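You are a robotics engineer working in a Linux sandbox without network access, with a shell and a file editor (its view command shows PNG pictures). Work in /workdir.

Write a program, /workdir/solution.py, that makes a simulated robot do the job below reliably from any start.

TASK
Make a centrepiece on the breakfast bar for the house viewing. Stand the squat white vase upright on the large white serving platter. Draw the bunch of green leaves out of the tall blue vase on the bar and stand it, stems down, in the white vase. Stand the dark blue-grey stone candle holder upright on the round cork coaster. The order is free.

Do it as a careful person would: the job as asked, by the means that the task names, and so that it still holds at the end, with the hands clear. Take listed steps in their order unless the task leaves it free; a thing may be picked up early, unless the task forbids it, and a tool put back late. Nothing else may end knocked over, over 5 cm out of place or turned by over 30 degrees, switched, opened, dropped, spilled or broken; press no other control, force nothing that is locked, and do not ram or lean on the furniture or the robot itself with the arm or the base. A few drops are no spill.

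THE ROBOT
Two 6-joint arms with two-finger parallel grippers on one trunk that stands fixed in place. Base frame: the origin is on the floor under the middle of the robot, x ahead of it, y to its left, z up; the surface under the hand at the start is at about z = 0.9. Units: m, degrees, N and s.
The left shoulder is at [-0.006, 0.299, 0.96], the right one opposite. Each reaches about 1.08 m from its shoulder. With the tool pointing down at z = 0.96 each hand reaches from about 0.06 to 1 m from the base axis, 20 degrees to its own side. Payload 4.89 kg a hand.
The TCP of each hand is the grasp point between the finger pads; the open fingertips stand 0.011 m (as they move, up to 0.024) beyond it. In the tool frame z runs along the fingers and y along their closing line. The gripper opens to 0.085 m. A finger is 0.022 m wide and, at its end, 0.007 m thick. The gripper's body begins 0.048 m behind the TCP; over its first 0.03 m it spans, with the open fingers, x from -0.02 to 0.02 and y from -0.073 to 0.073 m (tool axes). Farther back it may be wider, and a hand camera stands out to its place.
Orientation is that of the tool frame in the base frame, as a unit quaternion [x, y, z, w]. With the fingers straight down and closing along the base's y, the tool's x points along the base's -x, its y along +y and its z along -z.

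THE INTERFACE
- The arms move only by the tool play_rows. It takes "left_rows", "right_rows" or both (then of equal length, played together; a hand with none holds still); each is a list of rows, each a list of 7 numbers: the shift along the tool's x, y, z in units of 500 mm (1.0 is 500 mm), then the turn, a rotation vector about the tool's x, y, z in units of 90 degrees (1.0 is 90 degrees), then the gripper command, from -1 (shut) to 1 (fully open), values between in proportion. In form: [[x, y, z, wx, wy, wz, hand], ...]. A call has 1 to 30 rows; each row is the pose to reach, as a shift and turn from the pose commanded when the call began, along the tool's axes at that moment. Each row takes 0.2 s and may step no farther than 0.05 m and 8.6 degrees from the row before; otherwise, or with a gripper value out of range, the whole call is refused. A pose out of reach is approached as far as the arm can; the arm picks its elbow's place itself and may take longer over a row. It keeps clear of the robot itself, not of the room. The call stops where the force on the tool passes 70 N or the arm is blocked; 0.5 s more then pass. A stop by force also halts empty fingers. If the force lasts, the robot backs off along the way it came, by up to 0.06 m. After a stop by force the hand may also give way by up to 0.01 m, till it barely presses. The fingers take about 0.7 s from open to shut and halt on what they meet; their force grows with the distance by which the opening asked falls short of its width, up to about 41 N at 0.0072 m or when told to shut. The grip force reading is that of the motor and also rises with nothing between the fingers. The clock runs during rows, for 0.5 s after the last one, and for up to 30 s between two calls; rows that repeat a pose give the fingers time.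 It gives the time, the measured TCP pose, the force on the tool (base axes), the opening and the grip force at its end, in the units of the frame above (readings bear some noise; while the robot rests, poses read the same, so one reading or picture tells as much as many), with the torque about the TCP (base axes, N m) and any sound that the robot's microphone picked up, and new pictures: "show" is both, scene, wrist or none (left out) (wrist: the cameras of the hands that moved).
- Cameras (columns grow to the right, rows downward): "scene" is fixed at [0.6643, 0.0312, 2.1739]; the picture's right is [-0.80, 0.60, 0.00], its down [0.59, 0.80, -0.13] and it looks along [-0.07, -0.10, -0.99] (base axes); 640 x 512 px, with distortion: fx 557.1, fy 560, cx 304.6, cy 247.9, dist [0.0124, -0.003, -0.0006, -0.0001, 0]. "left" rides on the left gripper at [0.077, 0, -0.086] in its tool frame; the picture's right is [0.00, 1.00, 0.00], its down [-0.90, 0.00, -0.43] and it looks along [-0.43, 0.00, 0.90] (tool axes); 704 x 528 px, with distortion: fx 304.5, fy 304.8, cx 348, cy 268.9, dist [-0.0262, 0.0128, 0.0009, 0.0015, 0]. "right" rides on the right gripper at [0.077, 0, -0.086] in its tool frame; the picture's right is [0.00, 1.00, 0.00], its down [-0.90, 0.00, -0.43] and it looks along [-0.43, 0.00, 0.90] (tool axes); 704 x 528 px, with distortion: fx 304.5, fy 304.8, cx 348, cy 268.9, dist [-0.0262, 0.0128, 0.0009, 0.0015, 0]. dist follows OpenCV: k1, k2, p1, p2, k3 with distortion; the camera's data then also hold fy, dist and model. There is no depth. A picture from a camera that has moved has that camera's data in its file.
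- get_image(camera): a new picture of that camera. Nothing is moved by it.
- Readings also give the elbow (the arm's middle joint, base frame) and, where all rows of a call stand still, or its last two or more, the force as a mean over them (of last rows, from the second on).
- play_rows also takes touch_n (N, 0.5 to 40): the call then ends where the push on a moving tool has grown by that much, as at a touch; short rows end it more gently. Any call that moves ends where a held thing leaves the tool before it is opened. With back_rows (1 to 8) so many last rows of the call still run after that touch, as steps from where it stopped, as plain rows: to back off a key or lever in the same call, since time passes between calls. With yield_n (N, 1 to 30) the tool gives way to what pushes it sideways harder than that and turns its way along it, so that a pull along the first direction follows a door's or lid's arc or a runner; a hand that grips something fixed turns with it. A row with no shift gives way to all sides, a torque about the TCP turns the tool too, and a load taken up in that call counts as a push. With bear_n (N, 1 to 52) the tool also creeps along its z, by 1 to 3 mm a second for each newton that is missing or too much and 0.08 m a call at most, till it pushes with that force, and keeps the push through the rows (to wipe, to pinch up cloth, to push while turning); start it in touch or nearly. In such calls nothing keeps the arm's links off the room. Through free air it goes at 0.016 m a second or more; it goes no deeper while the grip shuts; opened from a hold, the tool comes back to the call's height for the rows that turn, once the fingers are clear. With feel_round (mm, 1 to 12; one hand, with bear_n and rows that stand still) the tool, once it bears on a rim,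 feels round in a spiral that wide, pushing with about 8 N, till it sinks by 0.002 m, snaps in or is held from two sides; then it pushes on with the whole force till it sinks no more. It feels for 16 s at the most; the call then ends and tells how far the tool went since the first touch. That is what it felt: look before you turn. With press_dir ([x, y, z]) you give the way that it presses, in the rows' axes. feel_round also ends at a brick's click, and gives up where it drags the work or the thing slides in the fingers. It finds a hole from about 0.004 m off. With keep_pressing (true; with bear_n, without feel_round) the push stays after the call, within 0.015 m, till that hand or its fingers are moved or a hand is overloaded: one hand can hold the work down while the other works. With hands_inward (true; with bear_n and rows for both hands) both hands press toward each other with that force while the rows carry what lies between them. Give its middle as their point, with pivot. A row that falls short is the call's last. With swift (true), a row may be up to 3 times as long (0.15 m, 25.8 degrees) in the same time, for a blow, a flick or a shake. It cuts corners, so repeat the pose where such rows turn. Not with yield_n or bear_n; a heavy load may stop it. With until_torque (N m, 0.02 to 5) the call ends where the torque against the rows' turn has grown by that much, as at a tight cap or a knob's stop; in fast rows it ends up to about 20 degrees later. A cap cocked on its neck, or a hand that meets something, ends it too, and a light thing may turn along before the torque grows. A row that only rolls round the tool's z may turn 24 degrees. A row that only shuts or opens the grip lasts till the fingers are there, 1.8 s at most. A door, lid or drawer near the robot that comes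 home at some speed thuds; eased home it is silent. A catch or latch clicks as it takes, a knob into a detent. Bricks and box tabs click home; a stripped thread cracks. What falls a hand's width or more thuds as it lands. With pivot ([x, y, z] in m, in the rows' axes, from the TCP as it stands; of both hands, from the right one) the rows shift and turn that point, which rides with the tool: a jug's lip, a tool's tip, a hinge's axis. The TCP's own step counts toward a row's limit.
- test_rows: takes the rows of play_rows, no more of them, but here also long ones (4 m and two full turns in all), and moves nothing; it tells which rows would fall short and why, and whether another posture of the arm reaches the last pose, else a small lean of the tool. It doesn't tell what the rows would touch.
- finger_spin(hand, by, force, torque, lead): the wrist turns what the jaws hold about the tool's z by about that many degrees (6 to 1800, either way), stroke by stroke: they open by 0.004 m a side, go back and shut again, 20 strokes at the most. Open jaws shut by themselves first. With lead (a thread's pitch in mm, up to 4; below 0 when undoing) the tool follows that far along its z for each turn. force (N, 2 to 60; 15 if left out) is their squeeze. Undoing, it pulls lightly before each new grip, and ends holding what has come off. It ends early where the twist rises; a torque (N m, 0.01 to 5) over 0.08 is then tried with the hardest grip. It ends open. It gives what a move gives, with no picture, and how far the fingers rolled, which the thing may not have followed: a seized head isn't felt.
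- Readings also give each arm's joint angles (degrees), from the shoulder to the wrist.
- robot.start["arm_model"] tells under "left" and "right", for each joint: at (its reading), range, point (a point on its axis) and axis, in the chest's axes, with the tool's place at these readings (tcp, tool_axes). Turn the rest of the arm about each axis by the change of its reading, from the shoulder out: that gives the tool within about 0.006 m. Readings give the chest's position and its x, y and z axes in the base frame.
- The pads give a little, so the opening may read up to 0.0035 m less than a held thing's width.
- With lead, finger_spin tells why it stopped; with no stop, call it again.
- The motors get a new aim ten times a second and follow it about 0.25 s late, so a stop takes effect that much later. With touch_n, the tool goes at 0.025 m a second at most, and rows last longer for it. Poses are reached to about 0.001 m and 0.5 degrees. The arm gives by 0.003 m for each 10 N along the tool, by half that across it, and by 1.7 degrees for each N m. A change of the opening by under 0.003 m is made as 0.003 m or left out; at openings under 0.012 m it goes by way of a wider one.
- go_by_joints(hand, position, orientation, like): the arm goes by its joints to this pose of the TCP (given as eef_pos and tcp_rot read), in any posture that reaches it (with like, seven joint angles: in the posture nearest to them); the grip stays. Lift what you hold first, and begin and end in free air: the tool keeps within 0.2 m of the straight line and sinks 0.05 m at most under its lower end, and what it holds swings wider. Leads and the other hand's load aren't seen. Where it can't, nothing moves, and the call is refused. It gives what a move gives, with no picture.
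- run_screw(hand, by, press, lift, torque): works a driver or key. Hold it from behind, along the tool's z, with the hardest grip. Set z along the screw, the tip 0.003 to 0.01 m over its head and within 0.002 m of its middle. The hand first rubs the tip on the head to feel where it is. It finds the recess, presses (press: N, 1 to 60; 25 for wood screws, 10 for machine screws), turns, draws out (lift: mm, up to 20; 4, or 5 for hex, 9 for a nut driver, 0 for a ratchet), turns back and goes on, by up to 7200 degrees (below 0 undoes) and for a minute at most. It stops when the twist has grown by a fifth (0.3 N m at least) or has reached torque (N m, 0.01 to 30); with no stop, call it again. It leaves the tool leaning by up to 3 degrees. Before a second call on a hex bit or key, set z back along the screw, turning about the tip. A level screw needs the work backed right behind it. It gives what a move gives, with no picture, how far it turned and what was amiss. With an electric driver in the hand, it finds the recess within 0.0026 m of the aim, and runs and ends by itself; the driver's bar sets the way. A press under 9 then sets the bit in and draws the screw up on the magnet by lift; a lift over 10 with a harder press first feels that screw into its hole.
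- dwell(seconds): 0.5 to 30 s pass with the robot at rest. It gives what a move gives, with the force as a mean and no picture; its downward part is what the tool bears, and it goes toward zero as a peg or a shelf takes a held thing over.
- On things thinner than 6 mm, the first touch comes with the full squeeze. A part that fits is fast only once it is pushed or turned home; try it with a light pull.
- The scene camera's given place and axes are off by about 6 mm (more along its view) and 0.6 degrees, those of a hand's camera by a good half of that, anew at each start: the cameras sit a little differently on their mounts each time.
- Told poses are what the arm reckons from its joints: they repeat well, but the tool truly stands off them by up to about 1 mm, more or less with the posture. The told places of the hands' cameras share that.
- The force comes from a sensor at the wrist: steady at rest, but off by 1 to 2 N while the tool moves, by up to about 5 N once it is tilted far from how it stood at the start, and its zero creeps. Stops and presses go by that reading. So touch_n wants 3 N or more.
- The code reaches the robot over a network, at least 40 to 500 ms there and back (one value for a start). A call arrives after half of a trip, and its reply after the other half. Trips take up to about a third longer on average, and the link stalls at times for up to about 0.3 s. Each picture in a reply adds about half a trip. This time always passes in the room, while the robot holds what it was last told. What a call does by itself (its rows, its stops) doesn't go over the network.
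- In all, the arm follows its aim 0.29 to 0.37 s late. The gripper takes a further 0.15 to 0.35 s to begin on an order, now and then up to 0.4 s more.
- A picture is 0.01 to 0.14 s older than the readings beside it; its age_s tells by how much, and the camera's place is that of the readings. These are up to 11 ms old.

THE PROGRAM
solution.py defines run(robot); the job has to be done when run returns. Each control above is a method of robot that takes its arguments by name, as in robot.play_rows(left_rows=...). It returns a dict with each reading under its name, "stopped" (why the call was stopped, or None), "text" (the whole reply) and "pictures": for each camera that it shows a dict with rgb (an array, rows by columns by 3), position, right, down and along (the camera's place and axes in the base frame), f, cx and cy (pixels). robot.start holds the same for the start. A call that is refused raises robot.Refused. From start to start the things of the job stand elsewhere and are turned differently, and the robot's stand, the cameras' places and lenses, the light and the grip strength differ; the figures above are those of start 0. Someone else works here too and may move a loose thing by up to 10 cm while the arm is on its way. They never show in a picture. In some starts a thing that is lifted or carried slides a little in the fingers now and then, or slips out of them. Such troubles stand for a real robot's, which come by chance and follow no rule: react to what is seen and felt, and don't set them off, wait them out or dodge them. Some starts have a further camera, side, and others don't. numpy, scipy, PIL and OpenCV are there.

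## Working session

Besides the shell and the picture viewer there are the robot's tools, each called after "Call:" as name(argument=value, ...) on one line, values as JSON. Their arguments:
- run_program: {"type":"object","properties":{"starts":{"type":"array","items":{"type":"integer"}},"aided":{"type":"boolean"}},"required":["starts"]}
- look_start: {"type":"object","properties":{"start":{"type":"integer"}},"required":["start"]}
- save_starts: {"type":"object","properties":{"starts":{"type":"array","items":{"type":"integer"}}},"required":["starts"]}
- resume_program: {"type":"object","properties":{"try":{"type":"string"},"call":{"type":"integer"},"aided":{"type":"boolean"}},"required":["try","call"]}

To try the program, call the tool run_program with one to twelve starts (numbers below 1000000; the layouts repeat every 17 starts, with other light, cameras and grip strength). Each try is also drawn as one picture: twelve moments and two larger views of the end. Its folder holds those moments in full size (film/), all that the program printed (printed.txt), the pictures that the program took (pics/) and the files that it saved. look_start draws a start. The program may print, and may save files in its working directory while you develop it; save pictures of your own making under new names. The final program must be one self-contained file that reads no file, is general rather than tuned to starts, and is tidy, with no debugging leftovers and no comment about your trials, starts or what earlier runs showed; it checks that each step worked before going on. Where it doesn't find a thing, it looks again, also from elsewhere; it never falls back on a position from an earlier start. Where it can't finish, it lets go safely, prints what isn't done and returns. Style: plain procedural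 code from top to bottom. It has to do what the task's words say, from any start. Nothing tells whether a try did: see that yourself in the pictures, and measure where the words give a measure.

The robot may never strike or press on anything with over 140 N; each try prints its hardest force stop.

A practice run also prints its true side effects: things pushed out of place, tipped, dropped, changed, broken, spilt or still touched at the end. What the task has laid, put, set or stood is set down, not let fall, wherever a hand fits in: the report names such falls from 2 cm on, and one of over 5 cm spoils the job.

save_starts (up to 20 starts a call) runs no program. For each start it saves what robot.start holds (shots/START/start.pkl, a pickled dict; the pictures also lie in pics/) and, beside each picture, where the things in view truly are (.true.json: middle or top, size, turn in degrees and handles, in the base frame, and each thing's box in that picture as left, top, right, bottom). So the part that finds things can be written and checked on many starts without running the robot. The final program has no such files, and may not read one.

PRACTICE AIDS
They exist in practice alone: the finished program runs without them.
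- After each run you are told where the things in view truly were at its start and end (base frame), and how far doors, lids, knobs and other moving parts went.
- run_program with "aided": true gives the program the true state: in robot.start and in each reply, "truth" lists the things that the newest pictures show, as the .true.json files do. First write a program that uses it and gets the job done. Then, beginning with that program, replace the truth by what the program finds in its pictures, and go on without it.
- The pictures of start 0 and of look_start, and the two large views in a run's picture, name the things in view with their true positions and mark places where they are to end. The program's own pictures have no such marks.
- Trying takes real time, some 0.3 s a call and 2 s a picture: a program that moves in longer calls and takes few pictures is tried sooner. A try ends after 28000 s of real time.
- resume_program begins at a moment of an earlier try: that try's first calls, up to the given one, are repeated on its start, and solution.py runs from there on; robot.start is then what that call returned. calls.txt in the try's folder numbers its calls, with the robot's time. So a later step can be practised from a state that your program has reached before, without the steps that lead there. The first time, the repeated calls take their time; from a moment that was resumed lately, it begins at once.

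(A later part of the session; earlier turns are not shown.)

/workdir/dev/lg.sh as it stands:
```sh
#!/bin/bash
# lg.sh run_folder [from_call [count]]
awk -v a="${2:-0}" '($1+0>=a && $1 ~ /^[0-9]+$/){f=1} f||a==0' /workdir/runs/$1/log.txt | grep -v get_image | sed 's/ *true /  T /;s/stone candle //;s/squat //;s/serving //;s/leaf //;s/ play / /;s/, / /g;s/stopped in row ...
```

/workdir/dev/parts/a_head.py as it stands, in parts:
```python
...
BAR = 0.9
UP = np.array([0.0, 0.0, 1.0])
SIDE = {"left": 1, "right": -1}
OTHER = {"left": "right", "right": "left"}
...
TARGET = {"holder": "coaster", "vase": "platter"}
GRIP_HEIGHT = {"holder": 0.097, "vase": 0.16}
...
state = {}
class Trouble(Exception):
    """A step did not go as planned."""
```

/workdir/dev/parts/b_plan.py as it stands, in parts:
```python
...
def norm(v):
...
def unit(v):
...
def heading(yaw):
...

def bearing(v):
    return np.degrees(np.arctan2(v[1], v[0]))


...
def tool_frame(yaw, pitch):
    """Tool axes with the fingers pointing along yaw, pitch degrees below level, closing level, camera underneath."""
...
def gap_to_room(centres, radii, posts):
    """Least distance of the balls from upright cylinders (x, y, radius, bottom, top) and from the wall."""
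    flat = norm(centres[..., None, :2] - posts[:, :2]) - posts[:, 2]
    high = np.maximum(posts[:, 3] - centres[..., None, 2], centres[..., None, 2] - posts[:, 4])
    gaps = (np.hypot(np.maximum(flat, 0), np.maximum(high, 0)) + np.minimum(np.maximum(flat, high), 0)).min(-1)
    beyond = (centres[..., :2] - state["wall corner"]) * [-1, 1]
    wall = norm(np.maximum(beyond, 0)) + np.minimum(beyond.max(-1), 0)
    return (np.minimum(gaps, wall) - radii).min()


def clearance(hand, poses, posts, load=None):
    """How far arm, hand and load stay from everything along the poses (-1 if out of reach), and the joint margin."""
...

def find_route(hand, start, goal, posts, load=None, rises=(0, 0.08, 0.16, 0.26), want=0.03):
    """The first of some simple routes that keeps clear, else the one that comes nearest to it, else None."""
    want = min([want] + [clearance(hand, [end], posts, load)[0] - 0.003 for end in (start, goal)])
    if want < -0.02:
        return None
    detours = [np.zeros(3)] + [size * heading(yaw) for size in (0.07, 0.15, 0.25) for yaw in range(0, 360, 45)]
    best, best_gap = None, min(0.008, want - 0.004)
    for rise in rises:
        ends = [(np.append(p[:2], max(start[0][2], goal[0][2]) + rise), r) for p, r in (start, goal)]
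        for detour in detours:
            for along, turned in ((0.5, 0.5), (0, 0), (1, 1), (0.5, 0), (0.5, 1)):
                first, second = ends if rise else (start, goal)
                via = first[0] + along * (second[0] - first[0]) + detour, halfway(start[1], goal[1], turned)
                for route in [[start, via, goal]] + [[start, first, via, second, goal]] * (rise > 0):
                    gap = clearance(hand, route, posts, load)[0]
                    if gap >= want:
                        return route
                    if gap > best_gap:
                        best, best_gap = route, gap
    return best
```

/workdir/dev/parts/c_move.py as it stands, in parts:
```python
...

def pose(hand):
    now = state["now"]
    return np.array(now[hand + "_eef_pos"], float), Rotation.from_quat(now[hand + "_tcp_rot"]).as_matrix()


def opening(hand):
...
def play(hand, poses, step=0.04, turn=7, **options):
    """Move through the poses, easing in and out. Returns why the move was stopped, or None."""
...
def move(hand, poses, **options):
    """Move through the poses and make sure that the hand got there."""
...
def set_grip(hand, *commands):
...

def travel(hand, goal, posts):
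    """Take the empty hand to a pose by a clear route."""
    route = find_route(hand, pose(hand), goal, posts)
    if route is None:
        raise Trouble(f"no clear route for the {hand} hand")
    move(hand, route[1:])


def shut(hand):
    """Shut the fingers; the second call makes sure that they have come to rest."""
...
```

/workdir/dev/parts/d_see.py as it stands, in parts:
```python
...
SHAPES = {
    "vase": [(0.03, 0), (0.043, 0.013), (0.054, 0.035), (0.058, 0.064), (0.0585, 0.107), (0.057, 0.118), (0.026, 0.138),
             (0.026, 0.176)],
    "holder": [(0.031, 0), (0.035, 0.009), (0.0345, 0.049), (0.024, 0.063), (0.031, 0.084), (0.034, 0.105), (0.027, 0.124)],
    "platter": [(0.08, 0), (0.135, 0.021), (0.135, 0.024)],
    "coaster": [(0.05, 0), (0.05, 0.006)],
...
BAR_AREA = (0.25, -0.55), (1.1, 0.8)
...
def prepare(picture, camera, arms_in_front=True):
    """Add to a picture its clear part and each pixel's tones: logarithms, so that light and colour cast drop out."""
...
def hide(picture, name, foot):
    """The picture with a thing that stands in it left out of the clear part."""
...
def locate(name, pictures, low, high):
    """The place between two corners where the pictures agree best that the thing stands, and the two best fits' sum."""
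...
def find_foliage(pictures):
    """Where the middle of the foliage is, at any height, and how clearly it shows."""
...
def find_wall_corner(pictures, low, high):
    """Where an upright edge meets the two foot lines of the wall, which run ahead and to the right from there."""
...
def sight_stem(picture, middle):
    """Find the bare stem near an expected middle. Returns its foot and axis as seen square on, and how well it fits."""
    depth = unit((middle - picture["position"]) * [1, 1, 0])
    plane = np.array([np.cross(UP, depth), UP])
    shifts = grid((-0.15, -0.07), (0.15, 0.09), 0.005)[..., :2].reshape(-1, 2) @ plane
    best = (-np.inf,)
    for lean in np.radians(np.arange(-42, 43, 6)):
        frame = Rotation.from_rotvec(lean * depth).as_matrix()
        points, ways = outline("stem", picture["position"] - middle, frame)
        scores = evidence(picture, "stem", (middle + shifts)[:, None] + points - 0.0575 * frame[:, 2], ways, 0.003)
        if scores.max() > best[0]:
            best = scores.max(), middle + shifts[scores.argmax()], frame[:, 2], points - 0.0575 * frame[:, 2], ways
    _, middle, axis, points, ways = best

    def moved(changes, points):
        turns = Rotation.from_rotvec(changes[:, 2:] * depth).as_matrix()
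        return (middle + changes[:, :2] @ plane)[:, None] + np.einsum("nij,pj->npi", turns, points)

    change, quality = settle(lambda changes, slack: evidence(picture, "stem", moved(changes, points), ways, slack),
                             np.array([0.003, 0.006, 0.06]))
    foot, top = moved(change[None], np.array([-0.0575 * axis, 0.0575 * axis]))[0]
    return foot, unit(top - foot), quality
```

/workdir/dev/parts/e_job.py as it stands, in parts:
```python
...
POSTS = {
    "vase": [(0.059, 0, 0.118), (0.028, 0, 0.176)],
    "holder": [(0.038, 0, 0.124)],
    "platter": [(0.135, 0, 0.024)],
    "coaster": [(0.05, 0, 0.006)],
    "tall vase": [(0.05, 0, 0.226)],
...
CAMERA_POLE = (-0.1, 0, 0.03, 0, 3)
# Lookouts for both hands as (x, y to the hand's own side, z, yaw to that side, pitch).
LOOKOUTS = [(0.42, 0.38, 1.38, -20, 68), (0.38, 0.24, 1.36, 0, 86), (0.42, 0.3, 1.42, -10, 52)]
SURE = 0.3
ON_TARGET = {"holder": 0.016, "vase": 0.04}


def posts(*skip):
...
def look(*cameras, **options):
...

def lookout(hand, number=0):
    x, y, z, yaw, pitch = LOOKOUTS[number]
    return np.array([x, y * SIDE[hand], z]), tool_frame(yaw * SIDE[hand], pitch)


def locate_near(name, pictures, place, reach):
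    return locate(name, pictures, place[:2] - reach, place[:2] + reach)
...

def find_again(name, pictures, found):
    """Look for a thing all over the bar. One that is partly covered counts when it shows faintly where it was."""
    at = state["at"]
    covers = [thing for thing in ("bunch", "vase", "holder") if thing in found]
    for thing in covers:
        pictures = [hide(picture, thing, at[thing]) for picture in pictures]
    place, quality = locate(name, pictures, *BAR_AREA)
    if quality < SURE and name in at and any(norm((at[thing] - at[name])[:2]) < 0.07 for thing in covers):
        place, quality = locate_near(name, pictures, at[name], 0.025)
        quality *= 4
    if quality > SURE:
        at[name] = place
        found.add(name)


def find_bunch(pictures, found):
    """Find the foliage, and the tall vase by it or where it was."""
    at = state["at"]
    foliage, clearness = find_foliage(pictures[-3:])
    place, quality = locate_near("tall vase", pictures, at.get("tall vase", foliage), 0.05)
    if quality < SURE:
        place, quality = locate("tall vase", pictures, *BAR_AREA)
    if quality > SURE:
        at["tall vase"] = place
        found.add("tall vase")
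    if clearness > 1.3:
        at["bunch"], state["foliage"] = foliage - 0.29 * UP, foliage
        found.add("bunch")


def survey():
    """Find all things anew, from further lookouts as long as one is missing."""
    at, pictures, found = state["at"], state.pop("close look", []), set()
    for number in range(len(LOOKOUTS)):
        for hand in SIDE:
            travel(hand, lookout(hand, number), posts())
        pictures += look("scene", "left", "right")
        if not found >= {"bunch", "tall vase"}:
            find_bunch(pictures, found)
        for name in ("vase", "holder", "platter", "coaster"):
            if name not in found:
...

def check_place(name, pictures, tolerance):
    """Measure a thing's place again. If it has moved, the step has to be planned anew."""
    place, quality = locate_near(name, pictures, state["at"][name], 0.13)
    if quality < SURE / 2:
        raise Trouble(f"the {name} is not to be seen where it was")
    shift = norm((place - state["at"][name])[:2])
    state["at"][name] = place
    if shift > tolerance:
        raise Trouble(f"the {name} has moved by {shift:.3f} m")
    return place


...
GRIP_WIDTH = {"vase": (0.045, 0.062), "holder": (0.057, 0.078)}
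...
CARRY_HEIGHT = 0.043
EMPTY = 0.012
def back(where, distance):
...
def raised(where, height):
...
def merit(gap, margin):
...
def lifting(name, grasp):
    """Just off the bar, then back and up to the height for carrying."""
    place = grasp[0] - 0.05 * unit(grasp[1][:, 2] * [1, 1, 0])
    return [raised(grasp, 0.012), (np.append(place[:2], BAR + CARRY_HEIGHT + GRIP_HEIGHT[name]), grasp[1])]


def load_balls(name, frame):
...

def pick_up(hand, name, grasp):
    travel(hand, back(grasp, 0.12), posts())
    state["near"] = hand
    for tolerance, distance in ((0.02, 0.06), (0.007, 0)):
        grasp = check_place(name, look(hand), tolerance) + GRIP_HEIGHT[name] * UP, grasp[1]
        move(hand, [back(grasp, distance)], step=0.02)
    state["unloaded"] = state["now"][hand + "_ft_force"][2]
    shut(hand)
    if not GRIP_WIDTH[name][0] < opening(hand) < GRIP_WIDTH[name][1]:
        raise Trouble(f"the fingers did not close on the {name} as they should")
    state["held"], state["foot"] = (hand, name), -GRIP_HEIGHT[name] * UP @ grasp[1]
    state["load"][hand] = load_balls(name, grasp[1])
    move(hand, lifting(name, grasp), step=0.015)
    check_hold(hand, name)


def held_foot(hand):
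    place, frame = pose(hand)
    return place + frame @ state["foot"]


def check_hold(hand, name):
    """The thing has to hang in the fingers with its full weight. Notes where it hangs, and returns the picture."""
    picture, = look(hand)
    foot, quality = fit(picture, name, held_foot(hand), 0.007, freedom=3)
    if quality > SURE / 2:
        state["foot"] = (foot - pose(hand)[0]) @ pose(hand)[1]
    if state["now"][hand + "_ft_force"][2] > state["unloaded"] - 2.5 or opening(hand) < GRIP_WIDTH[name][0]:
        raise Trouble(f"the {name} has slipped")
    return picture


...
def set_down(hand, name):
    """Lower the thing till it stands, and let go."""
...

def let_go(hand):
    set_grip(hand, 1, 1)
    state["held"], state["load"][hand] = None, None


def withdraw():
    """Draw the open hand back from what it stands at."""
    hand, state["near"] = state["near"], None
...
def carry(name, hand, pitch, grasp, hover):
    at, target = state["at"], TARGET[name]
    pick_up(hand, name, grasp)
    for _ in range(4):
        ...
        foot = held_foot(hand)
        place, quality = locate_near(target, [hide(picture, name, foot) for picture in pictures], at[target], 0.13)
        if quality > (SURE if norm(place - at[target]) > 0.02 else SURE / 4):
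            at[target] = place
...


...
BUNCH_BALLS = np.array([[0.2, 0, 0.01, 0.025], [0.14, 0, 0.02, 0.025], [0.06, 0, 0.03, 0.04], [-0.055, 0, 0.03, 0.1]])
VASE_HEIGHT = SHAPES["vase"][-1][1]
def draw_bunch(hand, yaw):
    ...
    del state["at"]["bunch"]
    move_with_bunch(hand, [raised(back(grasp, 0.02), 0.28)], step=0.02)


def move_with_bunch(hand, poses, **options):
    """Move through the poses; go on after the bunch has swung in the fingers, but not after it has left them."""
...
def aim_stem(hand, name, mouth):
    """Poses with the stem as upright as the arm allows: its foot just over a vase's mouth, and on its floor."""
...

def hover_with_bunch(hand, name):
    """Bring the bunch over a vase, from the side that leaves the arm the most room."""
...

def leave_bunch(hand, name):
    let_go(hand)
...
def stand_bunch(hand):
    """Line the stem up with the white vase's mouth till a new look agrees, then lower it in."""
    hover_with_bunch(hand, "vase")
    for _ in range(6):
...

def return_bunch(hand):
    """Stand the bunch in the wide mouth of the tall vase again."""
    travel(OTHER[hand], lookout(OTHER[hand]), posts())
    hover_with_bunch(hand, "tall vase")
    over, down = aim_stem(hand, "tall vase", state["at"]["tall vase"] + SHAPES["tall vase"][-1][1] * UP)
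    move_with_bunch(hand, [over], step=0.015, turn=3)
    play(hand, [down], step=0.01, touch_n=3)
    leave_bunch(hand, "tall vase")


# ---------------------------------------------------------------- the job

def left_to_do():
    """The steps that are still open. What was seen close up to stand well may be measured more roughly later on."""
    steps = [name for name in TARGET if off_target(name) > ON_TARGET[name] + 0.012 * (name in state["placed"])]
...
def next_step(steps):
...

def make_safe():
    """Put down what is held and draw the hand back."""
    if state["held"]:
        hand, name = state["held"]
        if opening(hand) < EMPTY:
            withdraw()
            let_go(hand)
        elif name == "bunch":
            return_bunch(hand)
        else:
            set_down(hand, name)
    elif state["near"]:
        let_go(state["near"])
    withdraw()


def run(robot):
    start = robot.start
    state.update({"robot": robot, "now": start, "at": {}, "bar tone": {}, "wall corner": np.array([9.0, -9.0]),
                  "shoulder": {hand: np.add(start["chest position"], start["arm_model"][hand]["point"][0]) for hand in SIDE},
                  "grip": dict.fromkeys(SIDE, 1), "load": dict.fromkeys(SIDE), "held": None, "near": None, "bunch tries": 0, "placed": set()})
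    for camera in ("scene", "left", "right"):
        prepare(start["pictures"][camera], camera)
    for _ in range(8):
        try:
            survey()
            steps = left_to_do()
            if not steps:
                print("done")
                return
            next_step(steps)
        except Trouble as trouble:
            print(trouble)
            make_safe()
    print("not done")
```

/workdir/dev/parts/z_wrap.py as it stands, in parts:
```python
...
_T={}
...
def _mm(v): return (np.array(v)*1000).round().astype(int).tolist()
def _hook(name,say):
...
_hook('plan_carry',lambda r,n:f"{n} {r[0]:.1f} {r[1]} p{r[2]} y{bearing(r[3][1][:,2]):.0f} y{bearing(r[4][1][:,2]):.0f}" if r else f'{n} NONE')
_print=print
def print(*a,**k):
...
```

```bash
cd /workdir/dev; python3 - <<'E'
p='parts/e_job.py';s=open(p).read()
def rep(a,b,n=1):
    global s
    assert s.count(a)==n,(a,s.count(a))
    s=s.replace(a,b)
rep('SURE = 0.3\n','''# How well a thing has to fit the pictures: anywhere on the bar, and where it is expected.
SURE, FAINT = 0.42, 0.1
''')
a=s.index('def find_again');b=s.index('def check_place')
s=s[:a]+'''def find_again(name, pictures, found):
    """Look for a thing all over the bar. One that is partly covered counts when it shows faintly where it was."""
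    at = state["at"]
    covers = [thing for thing in ("bunch", "vase", "holder") if thing in found]
    for thing in covers:
        pictures = [hide(picture, thing, at[thing]) for picture in pictures]
    place, quality = locate(name, pictures, *BAR_AREA)
    needed = SURE
    if quality < SURE and name in at and any(norm((at[thing] - at[name])[:2]) < 0.07 for thing in covers):
        (place, quality), needed = locate_near(name, pictures, at[name], 0.025), FAINT
    if quality > needed:
        at[name] = place
        found.add(name)


def find_bunch(pictures, found):
    """Find the foliage, and the tall vase where it was or under the foliage."""
    at = state["at"]
    foliage, clearness = find_foliage(pictures[-3:])
    if clearness > 1.3:
        at["bunch"] = foliage - 0.29 * UP
        found.add("bunch")
    place, quality = locate_near("tall vase", pictures, at.get("tall vase", foliage), 0.05)
    if quality > (SURE + FAINT) / 2:
        at["tall vase"] = place
        found.add("tall vase")


def find_wall(pictures):
    """Note the corner of the wall behind the tall vase, with some room to spare."""
    at = state["at"]
    for name in ("bunch", "tall vase", "vase", "holder"):
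        pictures = [hide(picture, name, at[name]) for picture in pictures]
    near = at["tall vase"][:2]
    state["wall corner"] = find_wall_corner(pictures, near, near + [0.3, 0.35]) + [-0.014, 0.012]


def survey():
    """Find all things anew, from further lookouts as long as one is missing."""
    at, pictures, found = state["at"], state.pop("close look", []), set()
    for number in range(len(LOOKOUTS)):
        for hand in SIDE:
            travel(hand, lookout(hand, number), posts())
        pictures += look("scene", "left", "right")
        if not found >= {"bunch", "tall vase"}:
            find_bunch(pictures, found)
        for name in ("vase", "holder", "platter", "coaster", "tall vase"):
            if name not in found:
                find_again(name, pictures, found)
        if found == set(POSTS):
            break
    else:
        raise Trouble("not found standing on the bar: " + ", ".join(name for name in POSTS if name not in found))
    nearest = min(("tall vase", "vase"), key=lambda name: norm((at["bunch"] - at[name])[:2]))
    standing = norm((at["bunch"] - at[nearest])[:2]) < 0.09 and at["bunch"][2] > BAR - 0.09
    state["bunch in"] = nearest if standing else None
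    if standing:
        at["bunch"] = at[nearest] + 0.006 * UP
    if state["wall corner"] is None:
        find_wall(pictures)


'''+s[b:]
rep('''    if quality < SURE / 2:
        raise Trouble(f"the {name} is not''','''    if quality < FAINT:
        raise Trouble(f"the {name} is not''')
rep('''    """Just off the bar, then back and up to the height for carrying."""
    place = grasp[0] - 0.05 * unit(grasp[1][:, 2] * [1, 1, 0])
    return [raised(grasp, 0.012), (np.append(place[:2], BAR + CARRY_HEIGHT + GRIP_HEIGHT[name]), grasp[1])]
''','''    """Straight up to the height for carrying, then back from what stands around."""
    place, frame = np.append(grasp[0][:2], BAR + CARRY_HEIGHT + GRIP_HEIGHT[name]), grasp[1]
    return [(place, frame), (place - 0.05 * level(frame[:, 2]), frame)]
''')
a=s.index('def pick_up');b=s.index('def held_foot')
s=s[:a]+'''def pick_up(hand, name, grasp):
    """Close in on the thing in two steps. Its distance, which a level view judges poorly, is the mean of all looks."""
    travel(hand, back(grasp, 0.12), posts())
    state["near"] = hand
    ahead, places = level(grasp[1][:, 2]), [state["at"][name]]
    for distance in (0.06, 0):
        places.append(check_place(name, look(hand), 0.02))
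        state["at"][name] = places[-1] + ahead * (ahead @ (np.mean(places, 0) - places[-1]))
        grasp = state["at"][name] + GRIP_HEIGHT[name] * UP, grasp[1]
        move(hand, [back(grasp, distance)], step=0.02)
    state["unloaded"] = state["now"][hand + "_ft_force"][2]
    shut(hand)
    if not GRIP_WIDTH[name][0] < opening(hand) < GRIP_WIDTH[name][1]:
        raise Trouble(f"the fingers did not close on the {name} as they should")
    state["held"], state["foot"] = (hand, name), -GRIP_HEIGHT[name] * UP @ grasp[1]
    state["load"][hand] = load_balls(name, grasp[1])
    for leg in lifting(name, grasp):
        move(hand, [leg], step=0.015)
        check_hold(hand, name)


def bears_weight(hand):
    return state["now"][hand + "_ft_force"][2] < state["unloaded"] - 2.5


'''+s[b:]
rep('''    if quality > SURE / 2:
        state["foot"]''','''    if quality > FAINT:
        state["foot"]''')
rep('''    if state["now"][hand + "_ft_force"][2] > state["unloaded"] - 2.5 or opening(hand) < GRIP_WIDTH[name][0]:''','''    if not bears_weight(hand) or opening(hand) < GRIP_WIDTH[name][0]:''')
rep('''def let_go(hand):
    set_grip(hand, 1, 1)
''','''def let_go(hand):
    """Open the fingers. Shut ones may pinch a rim, so they rise off it before they open wide."""
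    if opening(hand) < EMPTY:
        set_grip(hand, -0.5, -0.5)
        play(hand, [raised(pose(hand), 0.03)], step=0.015)
    set_grip(hand, 1, 1)
''')
rep('''        if quality > (SURE if norm(place - at[target]) > 0.02 else SURE / 4):''','''        if quality > (SURE if norm(place - at[target]) > 0.02 else FAINT):''')
rep('''        if quality < SURE:
            raise Trouble("the stem''','''        if quality < 0.3:
            raise Trouble("the stem''')
rep('''    move_with_bunch(hand, [raised(back(grasp, 0.02), 0.28)], step=0.02)
''','''    state["way out"] = raised(back(grasp, 0.02), 0.28)
    move_with_bunch(hand, [state["way out"]], step=0.02)
''')
a=s.index('def hover_with_bunch');b=s.index('def leave_bunch')
s=s[:a]+'''def hover_with_bunch(hand):
    """Bring the bunch over the white vase, from the side that leaves the arm the most room."""
    options = []
    for yaw in range(-40, 121, 10):
        frame = tool_frame(yaw, 0)
        hover = state["at"]["vase"] + (VASE_HEIGHT + 0.05) * UP - frame @ state["foot"], frame
        down = raised(hover, -VASE_HEIGHT - 0.04)[0], tool_frame(yaw, -12)
        gap, margin = clearance(hand, [hover, down, back(down, 0.12)], posts("vase"))
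        if gap > 0.004:
            options.append((merit(gap, margin) - abs(yaw - 20) / 100, hover))
    for _, hover in sorted(options, key=lambda option: -option[0])[:4]:
        route = find_route(hand, pose(hand), raised(hover, 0.03), posts(), BUNCH_BALLS)
        if route:
            move_with_bunch(hand, route[1:] + [hover], step=0.025, turn=5)
            return
    raise Trouble("no clear route for the bunch")


'''+s[b:]
rep('''    hover_with_bunch(hand, "vase")''','''    hover_with_bunch(hand)''')
a=s.index('def return_bunch');b=s.index('# ---------------------------------------------------------------- the job')
s=s[:a]+'''def return_bunch(hand):
    """Stand the bunch in the wide mouth of the tall vase again, by the way that it came out."""
    travel(OTHER[hand], lookout(OTHER[hand]), posts())
    route = find_route(hand, pose(hand), state["way out"], posts(), BUNCH_BALLS)
    if route is None:
        raise Trouble("no clear route back to the tall vase")
    move_with_bunch(hand, route[1:], step=0.025, turn=5)
    over, down = aim_stem(hand, "tall vase", state["at"]["tall vase"] + SHAPES["tall vase"][-1][1] * UP)
    move_with_bunch(hand, [over], step=0.015, turn=3)
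    play(hand, [down], step=0.01, touch_n=3)
    leave_bunch(hand, "tall vase")


'''+s[b:]
a=s.index('def make_safe')
s=s[:a]+'''def make_safe():
    """Put down what is held and draw the hand back."""
    hand, name = state["held"] or (state["near"], None)
    if name == "bunch" and opening(hand) > EMPTY:
        return_bunch(hand)
    elif name in TARGET and (opening(hand) > EMPTY or bears_weight(hand)):
        set_down(hand, name)
    elif hand:
        let_go(hand)
    withdraw()


def give_up():
    """Leave nothing in the hands, if need be by lowering it where it is till it touches."""
    try:
        make_safe()
    except (Trouble, state["robot"].Refused):
        if state["held"]:
            hand = state["held"][0]
            play(hand, [raised(pose(hand), BAR - held_foot(hand)[2] - 0.02)], step=0.01, touch_n=3)
            let_go(hand)
            play(hand, [back(pose(hand), 0.1)], step=0.02)


def run(robot):
    start = robot.start
    shoulders = {hand: np.add(start["chest position"], start["arm_model"][hand]["point"][0]) for hand in SIDE}
    state.update({"robot": robot, "now": start, "shoulder": shoulders, "at": {}, "bar tone": {}, "wall corner": None,
                  "grip": dict.fromkeys(SIDE, 1), "load": dict.fromkeys(SIDE), "held": None, "near": None,
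                  "bunch tries": 0, "placed": set()})
    for camera in ("scene", "left", "right"):
        prepare(start["pictures"][camera], camera)
    steps = list(STEPS)
    for _ in range(12):
        try:
            make_safe()
            survey()
            steps = left_to_do()
            if not steps:
                print("The centrepiece is done.")
                return
            next_step(steps)
        except (Trouble, robot.Refused) as trouble:
            print(trouble)
    give_up()
    print("Not done, or not seen to be done: " + "; ".join(STEPS[step] for step in steps))
'''
rep('''def left_to_do():''','''STEPS = {"holder": "the candle holder on the coaster", "vase": "the white vase on the platter",
         "bunch": "the leaves in the white vase"}


def left_to_do():''')
open(p,'w').write(s)

p='parts/b_plan.py';s=open(p).read()
rep('''def bearing(v):''','''def level(v):
    return unit(v * np.array([1, 1, 0]))


def bearing(v):''')
rep('''    beyond = (centres[..., :2] - state["wall corner"]) * [-1, 1]
    wall = norm(np.maximum(beyond, 0)) + np.minimum(beyond.max(-1), 0)
    return (np.minimum(gaps, wall) - radii).min()
''','''    if state["wall corner"] is not None:
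        beyond = (centres[..., :2] - state["wall corner"]) * [-1, 1]
        gaps = np.minimum(gaps, norm(np.maximum(beyond, 0)) + np.minimum(beyond.max(-1), 0))
    return (gaps - radii).min()
''')
rep('''    detours = [np.zeros(3)] + [size * heading(yaw) for size in (0.07, 0.15, 0.25) for yaw in range(0, 360, 45)]
''','''    detours = [np.zeros(3)] + [size * heading(yaw) for size in (0.07, 0.15, 0.25)
                               for yaw in (180, 135, 225, 90, 270, 45, 315, 0)]
''')
rep('''                for route in [[start''','''                if load is not None and not among_things(via[0]):
                    continue
                for route in [[start''')
rep('''def find_route(''','''def among_things(place):
    """Whether a place lies within the part of the bar that the things take up."""
    things = np.array(list(state["at"].values()))[:, :2]
    return np.all(place[:2] > things.min(0) - 0.08) and np.all(place[:2] < things.max(0) + 0.03)


def find_route(''')
open(p,'w').write(s)

p='parts/c_move.py';s=open(p).read()
rep('''    """Take the empty hand to a pose by a clear route."""
    route = find_route(hand, pose(hand), goal, posts)
    if route is None:
        raise Trouble(f"no clear route for the {hand} hand")
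    move(hand, route[1:])
''','''    """Take the empty hand to a pose by a clear route, if need be by way of a lookout."""
    for stops in [[goal]] + [[lookout(hand, number), goal] for number in range(len(LOOKOUTS))]:
        routes = [find_route(hand, start, end, posts) for start, end in zip([pose(hand)] + stops, stops)]
        if all(routes):
            move(hand, [where for route in routes for where in route[1:]])
            return
    raise Trouble(f"no clear route for the {hand} hand")
''')
rep('''def travel(''','''def lookout(hand, number=0):
    x, y, z, yaw, pitch = LOOKOUTS[number]
    return np.array([x, y * SIDE[hand], z]), tool_frame(yaw * SIDE[hand], pitch)


def travel(''')
rep('''def pose(hand):''','''# Lookouts for both hands as (x, y to the hand's own side, z, yaw to that side, pitch).
LOOKOUTS = [(0.42, 0.38, 1.38, -20, 68), (0.38, 0.24, 1.36, 0, 86), (0.42, 0.3, 1.42, -10, 52)]


def pose(hand):''')
open(p,'w').write(s)
p='parts/e_job.py';s=open(p).read()
rep('''# Lookouts for both hands as (x, y to the hand's own side, z, yaw to that side, pitch).
LOOKOUTS = [(0.42, 0.38, 1.38, -20, 68), (0.38, 0.24, 1.36, 0, 86), (0.42, 0.3, 1.42, -10, 52)]
''','')
rep('''def lookout(hand, number=0):
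    x, y, z, yaw, pitch = LOOKOUTS[number]
    return np.array([x, y * SIDE[hand], z]), tool_frame(yaw * SIDE[hand], pitch)


''','')
open(p,'w').write(s)
p='parts/d_see.py';s=open(p).read()
rep('depth = unit((middle - picture["position"]) * [1, 1, 0])','depth = level(middle - picture["position"])')
open(p,'w').write(s)
p='parts/z_wrap.py';s=open(p).read()
rep("_print=print","_hook('find_wall',lambda r,*a:f\"err {_mm(state['wall corner']-_T['bunch'][:2]-[0.085,0.145]) if 'bunch' in _T else _mm(state['wall corner']-state['at']['tall vase'][:2]-[0.077,0.156])}\")\n_print=print")
open(p,'w').write(s)
E
./build.sh; cat t24.py; cd ..; dev/lg.sh 016_start9 45 60
```

```text
import sys,os; sys.path.insert(0,'/workdir/dev')
from load import *
exec(parts('a_head','b_plan','c_move','d_see','e_job'))
A=list(replay('016_start9',globals(),lambda f,c:c==83));T=A[0][2]
R=pickle.load(open('runs/016_start9/replies.pkl','rb'));state['now']=R[84]
at=state['at']={k:base(v) for k,v in T.items()};at['tall vase']=at.pop('tall');del at['bunch'];state['wall corner']=at['tall vase'][:2]+[0.077,0.156];state['load']['right']=BUNCH_BALLS
print(bearing(pose('right')[1][:,2]),bearing(pose('left')[1][:,2]),clearance('left',[pose('left')],posts()))
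mouth=at['vase']+0.176*UP
for yaw in range(-170,40,10):
    frame=tool_frame(yaw,35);v=mouth+0.12*UP-0.28*heading(yaw)-frame@CAMERA_IN_TOOL,frame
    print(yaw,np.round(clearance('left',[v],posts()),3),end='; ')
for v in side_views('right',mouth):
    print('\n',bearing(v[1][:,2]),clearance('left',[pose('left'),v],posts()),find_route('left',pose('left'),v,posts()) is not None,find_route('left',lookout('left'),v,posts()) is not None)
    pl,fr=sample_path([pose('left'),v],0.05,15);q,m,_,_=solve_arm('left',pl,fr);print(q.round(),m.round())
   # check_hold foot [717 -20 943] err [-1 -2 0]
46 74.9 right 6 [0.6419 0.0163 1.1034] F [-0.6 -0.3 -3.7] w 0.0554 31.8   
  T vase [0.642 0.017 1.031] 18.0 1 0.942
   # check_hold foot [641 16 943] err [-1 -1 0]
48 77.2 right 6 [0.568 0.0519 1.1027] F [-0.6 -0.3 -3.9] w 0.0554 31.7   
  T vase [0.569 0.053 1.031] 18.0 1 0.942
  T vase [0.569 0.052 1.031] 18.0 1 0.942
   # check_hold foot [566 50 944] err [-3 -2 1]
50 79.6 right 6 [0.4926 0.0867 1.1038] F [-0.6 -0.4 -4.0] w 0.0554 32.4   
  T vase [0.493 0.087 1.032] 18.0 1 0.943
   # check_hold foot [491 85 945] err [-2 -2 1]
52 82.0 right 6 [0.4165 0.1217 1.1029] F [-0.6 -0.6 -4.2] w 0.0554 31.5   
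  T vase [0.417 0.123 1.031] 18.0 1 0.941
   # check_hold foot [415 121 944] err [-2 -2 1]
   # locate platter [416 126 900] err [3 0] q 0.65 [0.05 0.31 0.28]
56 84.2 right 2 [0.4173 0.1258 1.1023] F [-0.7 -0.2 -3.8] w 0.0554 31.7   
  T vase [0.418 0.127 1.03] 18.0 1 0.941
57 86.8 right 8 [0.4173 0.1259 1.0656] F [-0.7 0.1 -2.5] w 0.0554 31.3  touch STOP touch
  T vase [0.418 0.127 0.993] 18.0 1 0.905
58 88.6 right 2 [0.4173 0.1259 1.0656] F [-0.7 -0.1 0.8] w 0.085 0.2   
  T vase [0.418 0.128 0.993] 18.0 0 0.905
59 90.8 right 7 [0.3375 0.155 1.1498] F [-0.4 -0.3 0.7] w 0.085 0.1   
61 92.3 left 2 [0.4199 0.3801 1.3798] F [0.0 0.9 -0.7] w 0.085 0.0   
62 96.5 right 17 [0.4191 -0.3801 1.3809] F [-0.3 -0.2 -0.3] w 0.085 0.0   
   # find_foliage [810 -330 1160] 1.76
   # locate tall vase [808 -338 900] err [0 -7] q 1.06 [0.25 0.06 0.4 0.35]
   # locate vase [418 125 906] err [0 -3] q 1.21 [0.29 0.37 0.3 0.25]
   # locate holder [627 186 906] err [-1 -4] q 1.66 [0.45 0.33 0.49 0.4]
   # locate platter [417 122 900] err [4 -4] q 1.16 [0.1 0.41 0.36 0.28]
   # locate coaster [636 184 900] err [5 -4] q 0.44 [0.1 0.18 0.1 0.06]
66 106.3 right 12 [0.6172 -0.3511 1.1384] F [-1.4 1.5 2.5] w 0.085 0.0   
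   # locate tall vase [810 -336 900] err [2 -5] q 0.67 [0.06 0.42 0.19]
70 109.4 right 7 [0.721 -0.3407 1.1404] F [-1.5 2.0 2.1] w 0.085 0.1   
71 113.4 right 8 [0.789 -0.3377 1.141] F [-2.6 1.8 2.4] w 0.085 0.1  touch STOP touch
  T bunch [0.811 -0.321 1.094] -88.0 4 0.904
  T tall vase [0.811 -0.331 1.014] -89.0 1 0.9
72 116.3 right 2 [0.7861 -0.3371 1.1392] F [-8.3 2.8 2.6] w 0.0729 30.8   
  T bunch [0.815 -0.322 1.094] -89.0 2 0.905
  T tall vase [0.812 -0.332 1.014] -89.0 2 0.9
73 117.3 right 1 [0.7861 -0.3371 1.1392] F [-8.2 2.8 2.6] w 0.0729 31.5   
74 119.1 right 5 [0.785 -0.337 1.1881] F [-13.3 1.7 -2.7] w 0.0722 28.9   
  T bunch [0.812 -0.322 1.142] -89.0 4 0.95
  T tall vase [0.808 -0.331 1.013] -89.0 0 0.9
75 121.7 right 9 [0.7843 -0.3395 1.3113] F [-2.5 1.7 0.7] w 0.0718 26.2   
  T bunch [0.81 -0.323 1.265] -90.0 5 1.071
76 124.1 right 8 [0.767 -0.3387 1.4189] F [-1.1 2.1 1.3] w 0.071 31.4   
  T bunch [0.791 -0.322 1.372] -90.0 8 1.175
77 127.8 right 14 [0.5902 -0.1076 1.4041] F [-1.3 1.8 1.4] w 0.071 31.0   
  T bunch [0.609 -0.086 1.357] -77.0 8 1.16
78 131.4 right 14 [0.4143 0.1229 1.3891] F [-1.3 2.2 1.3] w 0.071 30.7   
  T bunch [0.428 0.148 1.342] -64.0 8 1.145
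79 132.8 right 3 [0.4144 0.1226 1.3595] F [-1.3 2.6 1.5] w 0.071 30.4   
  T bunch [0.428 0.147 1.313] -64.0 8 1.115
80 137.9 left 21 [0.5612 0.2078 1.215] F [-4.2 -1.7 -0.3] w 0.085 0.0   
   # locate vase [421 132 906] err [3 4] q 0.40 [0.4]
   # sight_stem [409 141 1128] [ 0.03 -0.04  1.  ] 0.49
82 142.1 left 13 [0.3895 0.2878 1.215] F [-3.3 0.0 -0.3] w 0.085 0.0   
   # locate vase [415 132 906] err [-3 4] q 0.36 [0.36]
   # sight_stem [414 124 1141] [0.13 0.02 0.99] 0.44
   # measure_stem foot [413 142 1137] axis [0.135 0.012 0.991] mouth [416 129 1080] intool [223 17 9]
```

Call:
run_program(starts=[9,10,12,13,14,15,16,0], aided=true)

```text
start 9: the program ran to its end; ended at 193 s after 100 calls; force stops 0; side effects: none; picture: runs/017_start9/film.png
truly, at the start (base frame, m): stone candle holder middle [0.734, -0.272, 0.962], turned -68.0 degrees; coaster middle [0.631, 0.188, 0.903], turned 18.0 degrees; squat vase middle [0.766, -0.033, 0.988], turned 18.0 degrees; serving platter middle [0.413, 0.126, 0.912], turned 89.0 degrees; leaf bunch middle [0.8, -0.32, 1.092], turned -90.0 degrees; white vase top [0.766, -0.033, 0.906], turned 18.0 degrees
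truly, at the end (base frame, m): stone candle holder middle [0.631, 0.188, 0.968], turned -49.0 degrees; coaster middle [0.631, 0.188, 0.903], turned 18.0 degrees; squat vase middle [0.414, 0.132, 0.993], turned 18.0 degrees; serving platter middle [0.413, 0.126, 0.912], turned 89.0 degrees; leaf bunch middle [0.406, 0.138, 1.105], turned -65.0 degrees
The centrepiece is done.

start 10: the program ran to its end; ended at 254 s after 148 calls; force stops 0; side effects: none; picture: runs/017_start10/film.png
truly, at the start (base frame, m): stone candle holder middle [0.684, -0.222, 0.962], turned -68.0 degrees; coaster middle [0.45, 0.553, 0.903], turned 64.0 degrees; squat vase middle [0.658, 0.044, 0.988], turned -99.0 degrees; serving platter middle [0.375, 0.146, 0.912], turned -100.0 degrees; leaf bunch middle [0.75, -0.27, 1.092], turned -90.0 degrees
truly, at the end (base frame, m): stone candle holder middle [0.445, 0.541, 0.968], turned 30.0 degrees; coaster middle [0.45, 0.553, 0.903], turned 64.0 degrees; squat vase middle [0.375, 0.15, 0.993], turned -100.0 degrees; serving platter middle [0.375, 0.146, 0.912], turned -100.0 degrees; leaf bunch middle [0.369, 0.156, 1.106], turned -67.0 degrees
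truly, parts that move: kettle switch turns from 0 (shut) to 14 (open) degrees: 0 at the start, 0 to 0 on the way, 0 at the end
no way found to go on
no way found to go on
no way found to go on
no way found to go on
no way found to go on
no way found to go on
no way found to go on
no way found to go on
no way found to go on
Not done, or not seen to be done: leaves in whit

start 12: the program ran to its end; ended at 181 s after 99 calls; force stops 0; side effects: leaf bunch on the floor; picture: runs/017_start12/film.png
truly, at the start (base frame, m): stone candle holder middle [0.684, -0.322, 0.962], turned -68.0 degrees; coaster middle [0.443, 0.483, 0.903], turned -94.0 degrees; squat vase middle [0.768, -0.24, 0.988], turned -90.0 degrees; serving platter middle [0.59, 0.022, 0.912], turned 71.0 degrees; leaf bunch middle [0.75, -0.37, 1.092], turned -90.0 degrees; tealight middle [0.56, 0.24, 0.908], turned -90.0 degrees
truly, at the end (base frame, m): stone candle holder middle [0.434, 0.483, 0.968], turned 37.0 degrees; coaster middle [0.444, 0.483, 0.903], turned -95.0 degrees; squat vase middle [0.581, 0.014, 0.993], turned -90.0 degrees; serving platter middle [0.59, 0.022, 0.912], turned 71.0 degrees; leaf bunch middle [0.58, -0.403, 1.304], turned -87.0 degrees; tall vase middle [0.758, -0.381, 1.013], turned -90.0 degrees
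truly, parts that move: kettle switch turns from 0 (shut) to 14 (open) degrees: 0 at the start, 0 to 0 on the way, 0 at the end
no clear route for bunch
no clear route back to tall vase
no clear route back to tall vase
no clear route back to tall vase
no clear route back to tall vase
no clear route back to tall vase
no clear route back to tall vase
no clear route back to tall vase
no clear route back to tall vase
no clear route back to tall vase
Not done, or not seen to be done: leaves in whit

start 13: the program ran to its end; ended at 392 s after 225 calls; force stops 0; side effects: leaf bunch on the floor; picture: runs/017_start13/film.png
truly, at the start (base frame, m): stone candle holder middle [0.734, -0.272, 0.962], turned -68.0 degrees; coaster middle [0.518, 0.341, 0.903], turned 97.0 degrees; squat vase middle [0.888, -0.084, 0.988], turned -5.0 degrees; serving platter middle [0.448, -0.101, 0.912], turned 23.0 degrees; leaf bunch middle [0.8, -0.32, 1.092], turned -90.0 degrees
truly, at the end (base frame, m): stone candle holder middle [0.518, 0.34, 0.968], turned -8.0 degrees; coaster middle [0.518, 0.341, 0.903], turned 98.0 degrees; squat vase middle [0.446, -0.093, 0.993], turned -4.0 degrees; serving platter middle [0.448, -0.101, 0.912], turned 23.0 degrees; leaf bunch middle [0.221, -1.045, 0.049], turned 61.0 degrees
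no clear route for bunch
not found standing on bar: bunch
not found standing on bar: bunch
not found standing on bar: bunch
not found standing on bar: bunch
not found standing on bar: bunch
not found standing on bar: bunch
not found standing on bar: bunch
not found standing on bar: bunch
not found standing on bar: bunch
Not done, or not seen to be done: leaves in whit

start 14: the program ran to its end; ended at 228 s after 133 calls; force stops 0; side effects: none; picture: runs/017_start14/film.png
truly, at the start (base frame, m): stone candle holder middle [0.734, -0.272, 0.962], turned -68.0 degrees; coaster middle [0.519, 0.559, 0.903], turned 57.0 degrees; squat vase middle [0.937, -0.103, 0.988], turned -113.0 degrees; serving platter middle [0.427, 0.043, 0.912], turned 113.0 degrees; leaf bunch middle [0.8, -0.32, 1.092], turned -90.0 degrees; white vase top [0.937, -0.103, 0.906], turned -113.0 degrees
truly, at the end (base frame, m): stone candle holder middle [0.517, 0.56, 0.968], turned 68.0 degrees; coaster middle [0.52, 0.56, 0.903], turned 57.0 degrees; squat vase middle [0.418, 0.047, 0.993], turned -83.0 degrees; serving platter middle [0.427, 0.043, 0.912], turned 113.0 degrees; leaf bunch middle [0.411, 0.055, 1.104], turned -80.0 degrees
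truly, parts that move: kettle switch turns from 0 (shut) to 14 (open) degrees: 0 at the start, 0 to 0 on the way, 0 at the end
left hand was stopped: stopped in row 6 (left ha
The centrepiece is done.

start 15: the program ran to its end; ended at 204 s after 120 calls; force stops 0; side effects: none; picture: runs/017_start15/film.png
truly, at the start (base frame, m): stone candle holder middle [0.684, -0.272, 0.962], turned -68.0 degrees; coaster middle [0.43, 0.452, 0.903], turned 18.0 degrees; squat vase middle [0.954, -0.115, 0.988], turned 133.0 degrees; serving platter middle [0.438, -0.044, 0.912], turned -157.0 degrees; leaf bunch middle [0.75, -0.32, 1.092], turned -90.0 degrees
truly, at the end (base frame, m): stone candle holder middle [0.429, 0.448, 0.968], turned 14.0 degrees; coaster middle [0.43, 0.452, 0.903], turned 18.0 degrees; squat vase middle [0.437, -0.04, 0.993], turned 163.0 degrees; serving platter middle [0.438, -0.044, 0.912], turned -157.0 degrees; leaf bunch middle [0.434, -0.031, 1.106], turned -85.0 degrees
holder has moved by 0.053 m
The centrepiece is done.

start 16: the program ran to its end; ended at 164 s after 99 calls; force stops 0; side effects: none; picture: runs/017_start16/film.png
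truly, at the start (base frame, m): stone candle holder middle [0.684, -0.322, 0.962], turned -68.0 degrees; coaster middle [0.46, 0.44, 0.903], turned -151.0 degrees; squat vase middle [0.779, -0.162, 0.988], turned -173.0 degrees; serving platter middle [0.454, 0.01, 0.912], turned -96.0 degrees; leaf bunch middle [0.75, -0.37, 1.092], turned -90.0 degrees; white vase top [0.779, -0.162, 0.906], turned -173.0 degrees; tealight middle [0.56, 0.24, 0.908], turned -90.0 degrees
truly, at the end (base frame, m): stone candle holder middle [0.46, 0.445, 0.968], turned 13.0 degrees; coaster middle [0.46, 0.44, 0.903], turned -151.0 degrees; squat vase middle [0.454, 0.008, 0.993], turned -172.0 degrees; serving platter middle [0.454, 0.01, 0.912], turned -96.0 degrees; leaf bunch middle [0.749, -0.375, 1.091], turned -85.0 degrees; tall vase middle [0.758, -0.381, 1.013], turned -90.0 degrees
truly, parts that move: kettle switch turns from 0 (shut) to 14 (open) degrees: 0 at the start, 0 to 0 on the way, 0 at the end
no clear route for bunch
no clear route back to tall vase
no clear route back to tall vase
no clear route back to tall vase
no clear route back to tall vase
no clear route back to tall vase
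no clear route back to tall vase
no clear route back to tall vase
no clear route back to tall vase
no clear route back to tall vase
Not done, or not seen to be done: leaves in whit

start 0: the program ran to its end; ended at 198 s after 104 calls; force stops 0; side effects: none; picture: runs/017_start0/film.png
truly, at the start (base frame, m): stone candle holder middle [0.684, -0.322, 0.962], turned -68.0 degrees; coaster middle [0.418, 0.405, 0.903], turned -119.0 degrees; squat vase middle [0.924, -0.093, 0.988], turned 112.0 degrees; serving platter middle [0.677, -0.057, 0.912], turned -94.0 degrees; leaf bunch middle [0.75, -0.37, 1.092], turned -90.0 degrees; tealight middle [0.56, 0.24, 0.908], turned -90.0 degrees
truly, at the end (base frame, m): stone candle holder middle [0.42, 0.41, 0.968], turned 22.0 degrees; coaster middle [0.418, 0.405, 0.903], turned -119.0 degrees; squat vase middle [0.681, -0.053, 0.993], turned 112.0 degrees; serving platter middle [0.677, -0.057, 0.912], turned -94.0 degrees; leaf bunch middle [0.678, -0.046, 1.107], turned -108.0 degrees
The centrepiece is done.
```

```bash
cd /workdir; grep -H "find_wall" runs/017*/log.txt; for s in 12 16; do echo == $s; dev/lg.sh 017_start$s 0 400 | grep -B14 -m1 "no clear route for the bunch"; done; echo == 10;  dev/lg.sh 017_start10 0 400 | grep -B26 -m1 "no way found"
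```

```text
runs/017_start0/log.txt:   # find_wall err [-3, 3]
runs/017_start10/log.txt:   # find_wall err [-4, -12]
runs/017_start12/log.txt:   # find_wall err [-11, 3]
runs/017_start13/log.txt:   # find_wall err [-3, 2]
runs/017_start14/log.txt:   # find_wall err [-2, -6]
runs/017_start15/log.txt:   # find_wall err [-4, 1]
runs/017_start16/log.txt:   # find_wall err [-7, 0]
runs/017_start9/log.txt:   # find_wall err [10, 3]
== 12
81 148.0 right 8 [0.7351 -0.3814 1.1406] F [-0.6 -0.6 -0.4] w 0.0857 0.0  touch STOP touch
  T bunch [0.759 -0.371 1.093] -92.0 3 0.904
  T tall vase [0.759 -0.38 1.014] -90.0 1 0.9
82 150.1 right 2 [0.7332 -0.3813 1.1401] F [-4.3 -0.4 -0.1] w 0.0704 30.7   
  T bunch [0.757 -0.369 1.094] -93.0 6 0.9
  T tall vase [0.759 -0.38 1.013] -90.0 1 0.9
83 151.3 right 1 [0.7332 -0.3813 1.1402] F [-4.3 -0.3 -0.1] w 0.0704 30.7   
84 153.2 right 5 [0.7334 -0.3807 1.1897] F [-5.2 -0.3 -3.9] w 0.0704 30.8   
  T bunch [0.757 -0.369 1.143] -93.0 6 0.95
  T tall vase [0.758 -0.381 1.013] -90.0 0 0.9
85 156.0 right 9 [0.731 -0.3815 1.3111] F [1.1 0.2 -1.4] w 0.0697 27.0   
  T bunch [0.755 -0.368 1.265] -93.0 7 1.07
86 158.6 right 8 [0.7134 -0.3824 1.4198] F [1.4 -0.2 -1.2] w 0.0691 26.6   
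  T bunch [0.736 -0.369 1.374] -93.0 7 1.178
   !! no clear route for the bunch
== 16
81 126.5 right 8 [0.7394 -0.3769 1.141] F [-3.0 -1.6 0.5] w 0.0855 0.5  touch STOP touch
  T bunch [0.756 -0.372 1.094] -92.0 5 0.903
82 128.8 right 2 [0.7382 -0.3777 1.1403] F [-6.3 -3.0 0.1] w 0.0684 22.3   
  T bunch [0.764 -0.361 1.099] -91.0 4 0.907
  T tall vase [0.761 -0.377 1.015] -90.0 2 0.899
83 129.8 right 1 [0.7382 -0.3777 1.1403] F [-6.4 -3.3 0.1] w 0.0684 22.1   
  T bunch [0.765 -0.361 1.099] -91.0 4 0.907
84 131.5 right 5 [0.7389 -0.3772 1.1892] F [-3.6 -1.5 -1.9] w 0.0681 20.3   
  T bunch [0.767 -0.361 1.149] -91.0 4 0.958
  T tall vase [0.758 -0.381 1.013] -90.0 0 0.9
85 134.1 right 9 [0.735 -0.3776 1.3115] F [-1.7 -1.7 -1.2] w 0.0675 20.1   
  T bunch [0.761 -0.362 1.271] -91.0 3 1.08
86 136.4 right 8 [0.7181 -0.3797 1.4201] F [-1.1 -1.2 -1.1] w 0.0669 23.1   
  T bunch [0.742 -0.363 1.378] -92.0 5 1.183
   !! no clear route for the bunch
== 10
   # locate vase [370 147 906] err [-5 -3] q 0.41 [0.41]
   # sight_stem [376 152 1111] [ 0.02 -0.02  1.  ] 0.48
97 162.3 left 10 [0.3743 0.3089 1.2151] F [0.0 -1.1 1.7] w 0.0851 0.2   
  T bunch [0.385 0.162 1.293] -67.0 6 1.101
   # locate vase [374 143 906] err [-1 -7] q 0.36 [0.36]
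   # sight_stem [376 152 1112] [0.08 0.   1.  ] 0.49
   # measure_stem foot [376 151 1111] axis [0.083 0.03  0.996] mouth [374 151 1084] intool [217 15 -35]
99 164.0 right 1 [0.3702 0.1406 1.3284] F [8.4 9.7 -4.0] w 0.0619 34.4   
  T bunch [0.386 0.162 1.29] -67.0 6 1.098
100 172.5 right 23 [0.3538 0.1343 1.1432] F [7.5 10.0 -4.1] w 0.06 36.5  touch STOP touch
  T vase [0.376 0.148 0.994] -100.0 1 0.904
  T bunch [0.371 0.154 1.107] -67.0 5 0.915
101 174.1 right 2 [0.3546 0.1348 1.1436] F [8.2 9.7 -3.7] w 0.0851 0.1   
  T vase [0.375 0.15 0.993] -100.0 0 0.905
  T bunch [0.369 0.156 1.106] -67.0 9 0.908
102 176.3 right 7 [0.2531 0.0754 1.1188] F [8.1 9.5 -3.5] w 0.0851 0.1   
104 179.9 left 13 [0.42 0.3807 1.3802] F [0.4 -0.1 0.4] w 0.0851 0.0   
105 183.8 right 16 [0.4185 -0.3796 1.3805] F [0.9 1.8 -0.9] w 0.0851 0.0   
   # find_foliage [390 100 1100] 1.65
   # locate tall vase [761 -289 900] err [3 -8] q 0.73 [0.0 0.21 0.37 0.36]
   # locate vase [385 151 906] err [10 1] q 0.21 [0.07 0.05 0.13 0.08]
   # locate vase [385 151 906] err [10 1] q 0.21 [0.07 0.05 0.13 0.08]
   # locate holder [449 534 905] err [4 -7] q 0.58 [0.0 0.37 0.21 0.0]
   # locate platter [376 140 900] err [1 -6] q 0.62 [0.0 0.29 0.28 0.33]
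   # locate coaster [872 677 900] err [422 124] q 0.25 [0.0 0.0 0.03 0.21]
   # locate coaster [457 540 900] err [7 -13] q 0.19 [0.0 0.16 0.03 0.0]
   !! no way found to go on
```

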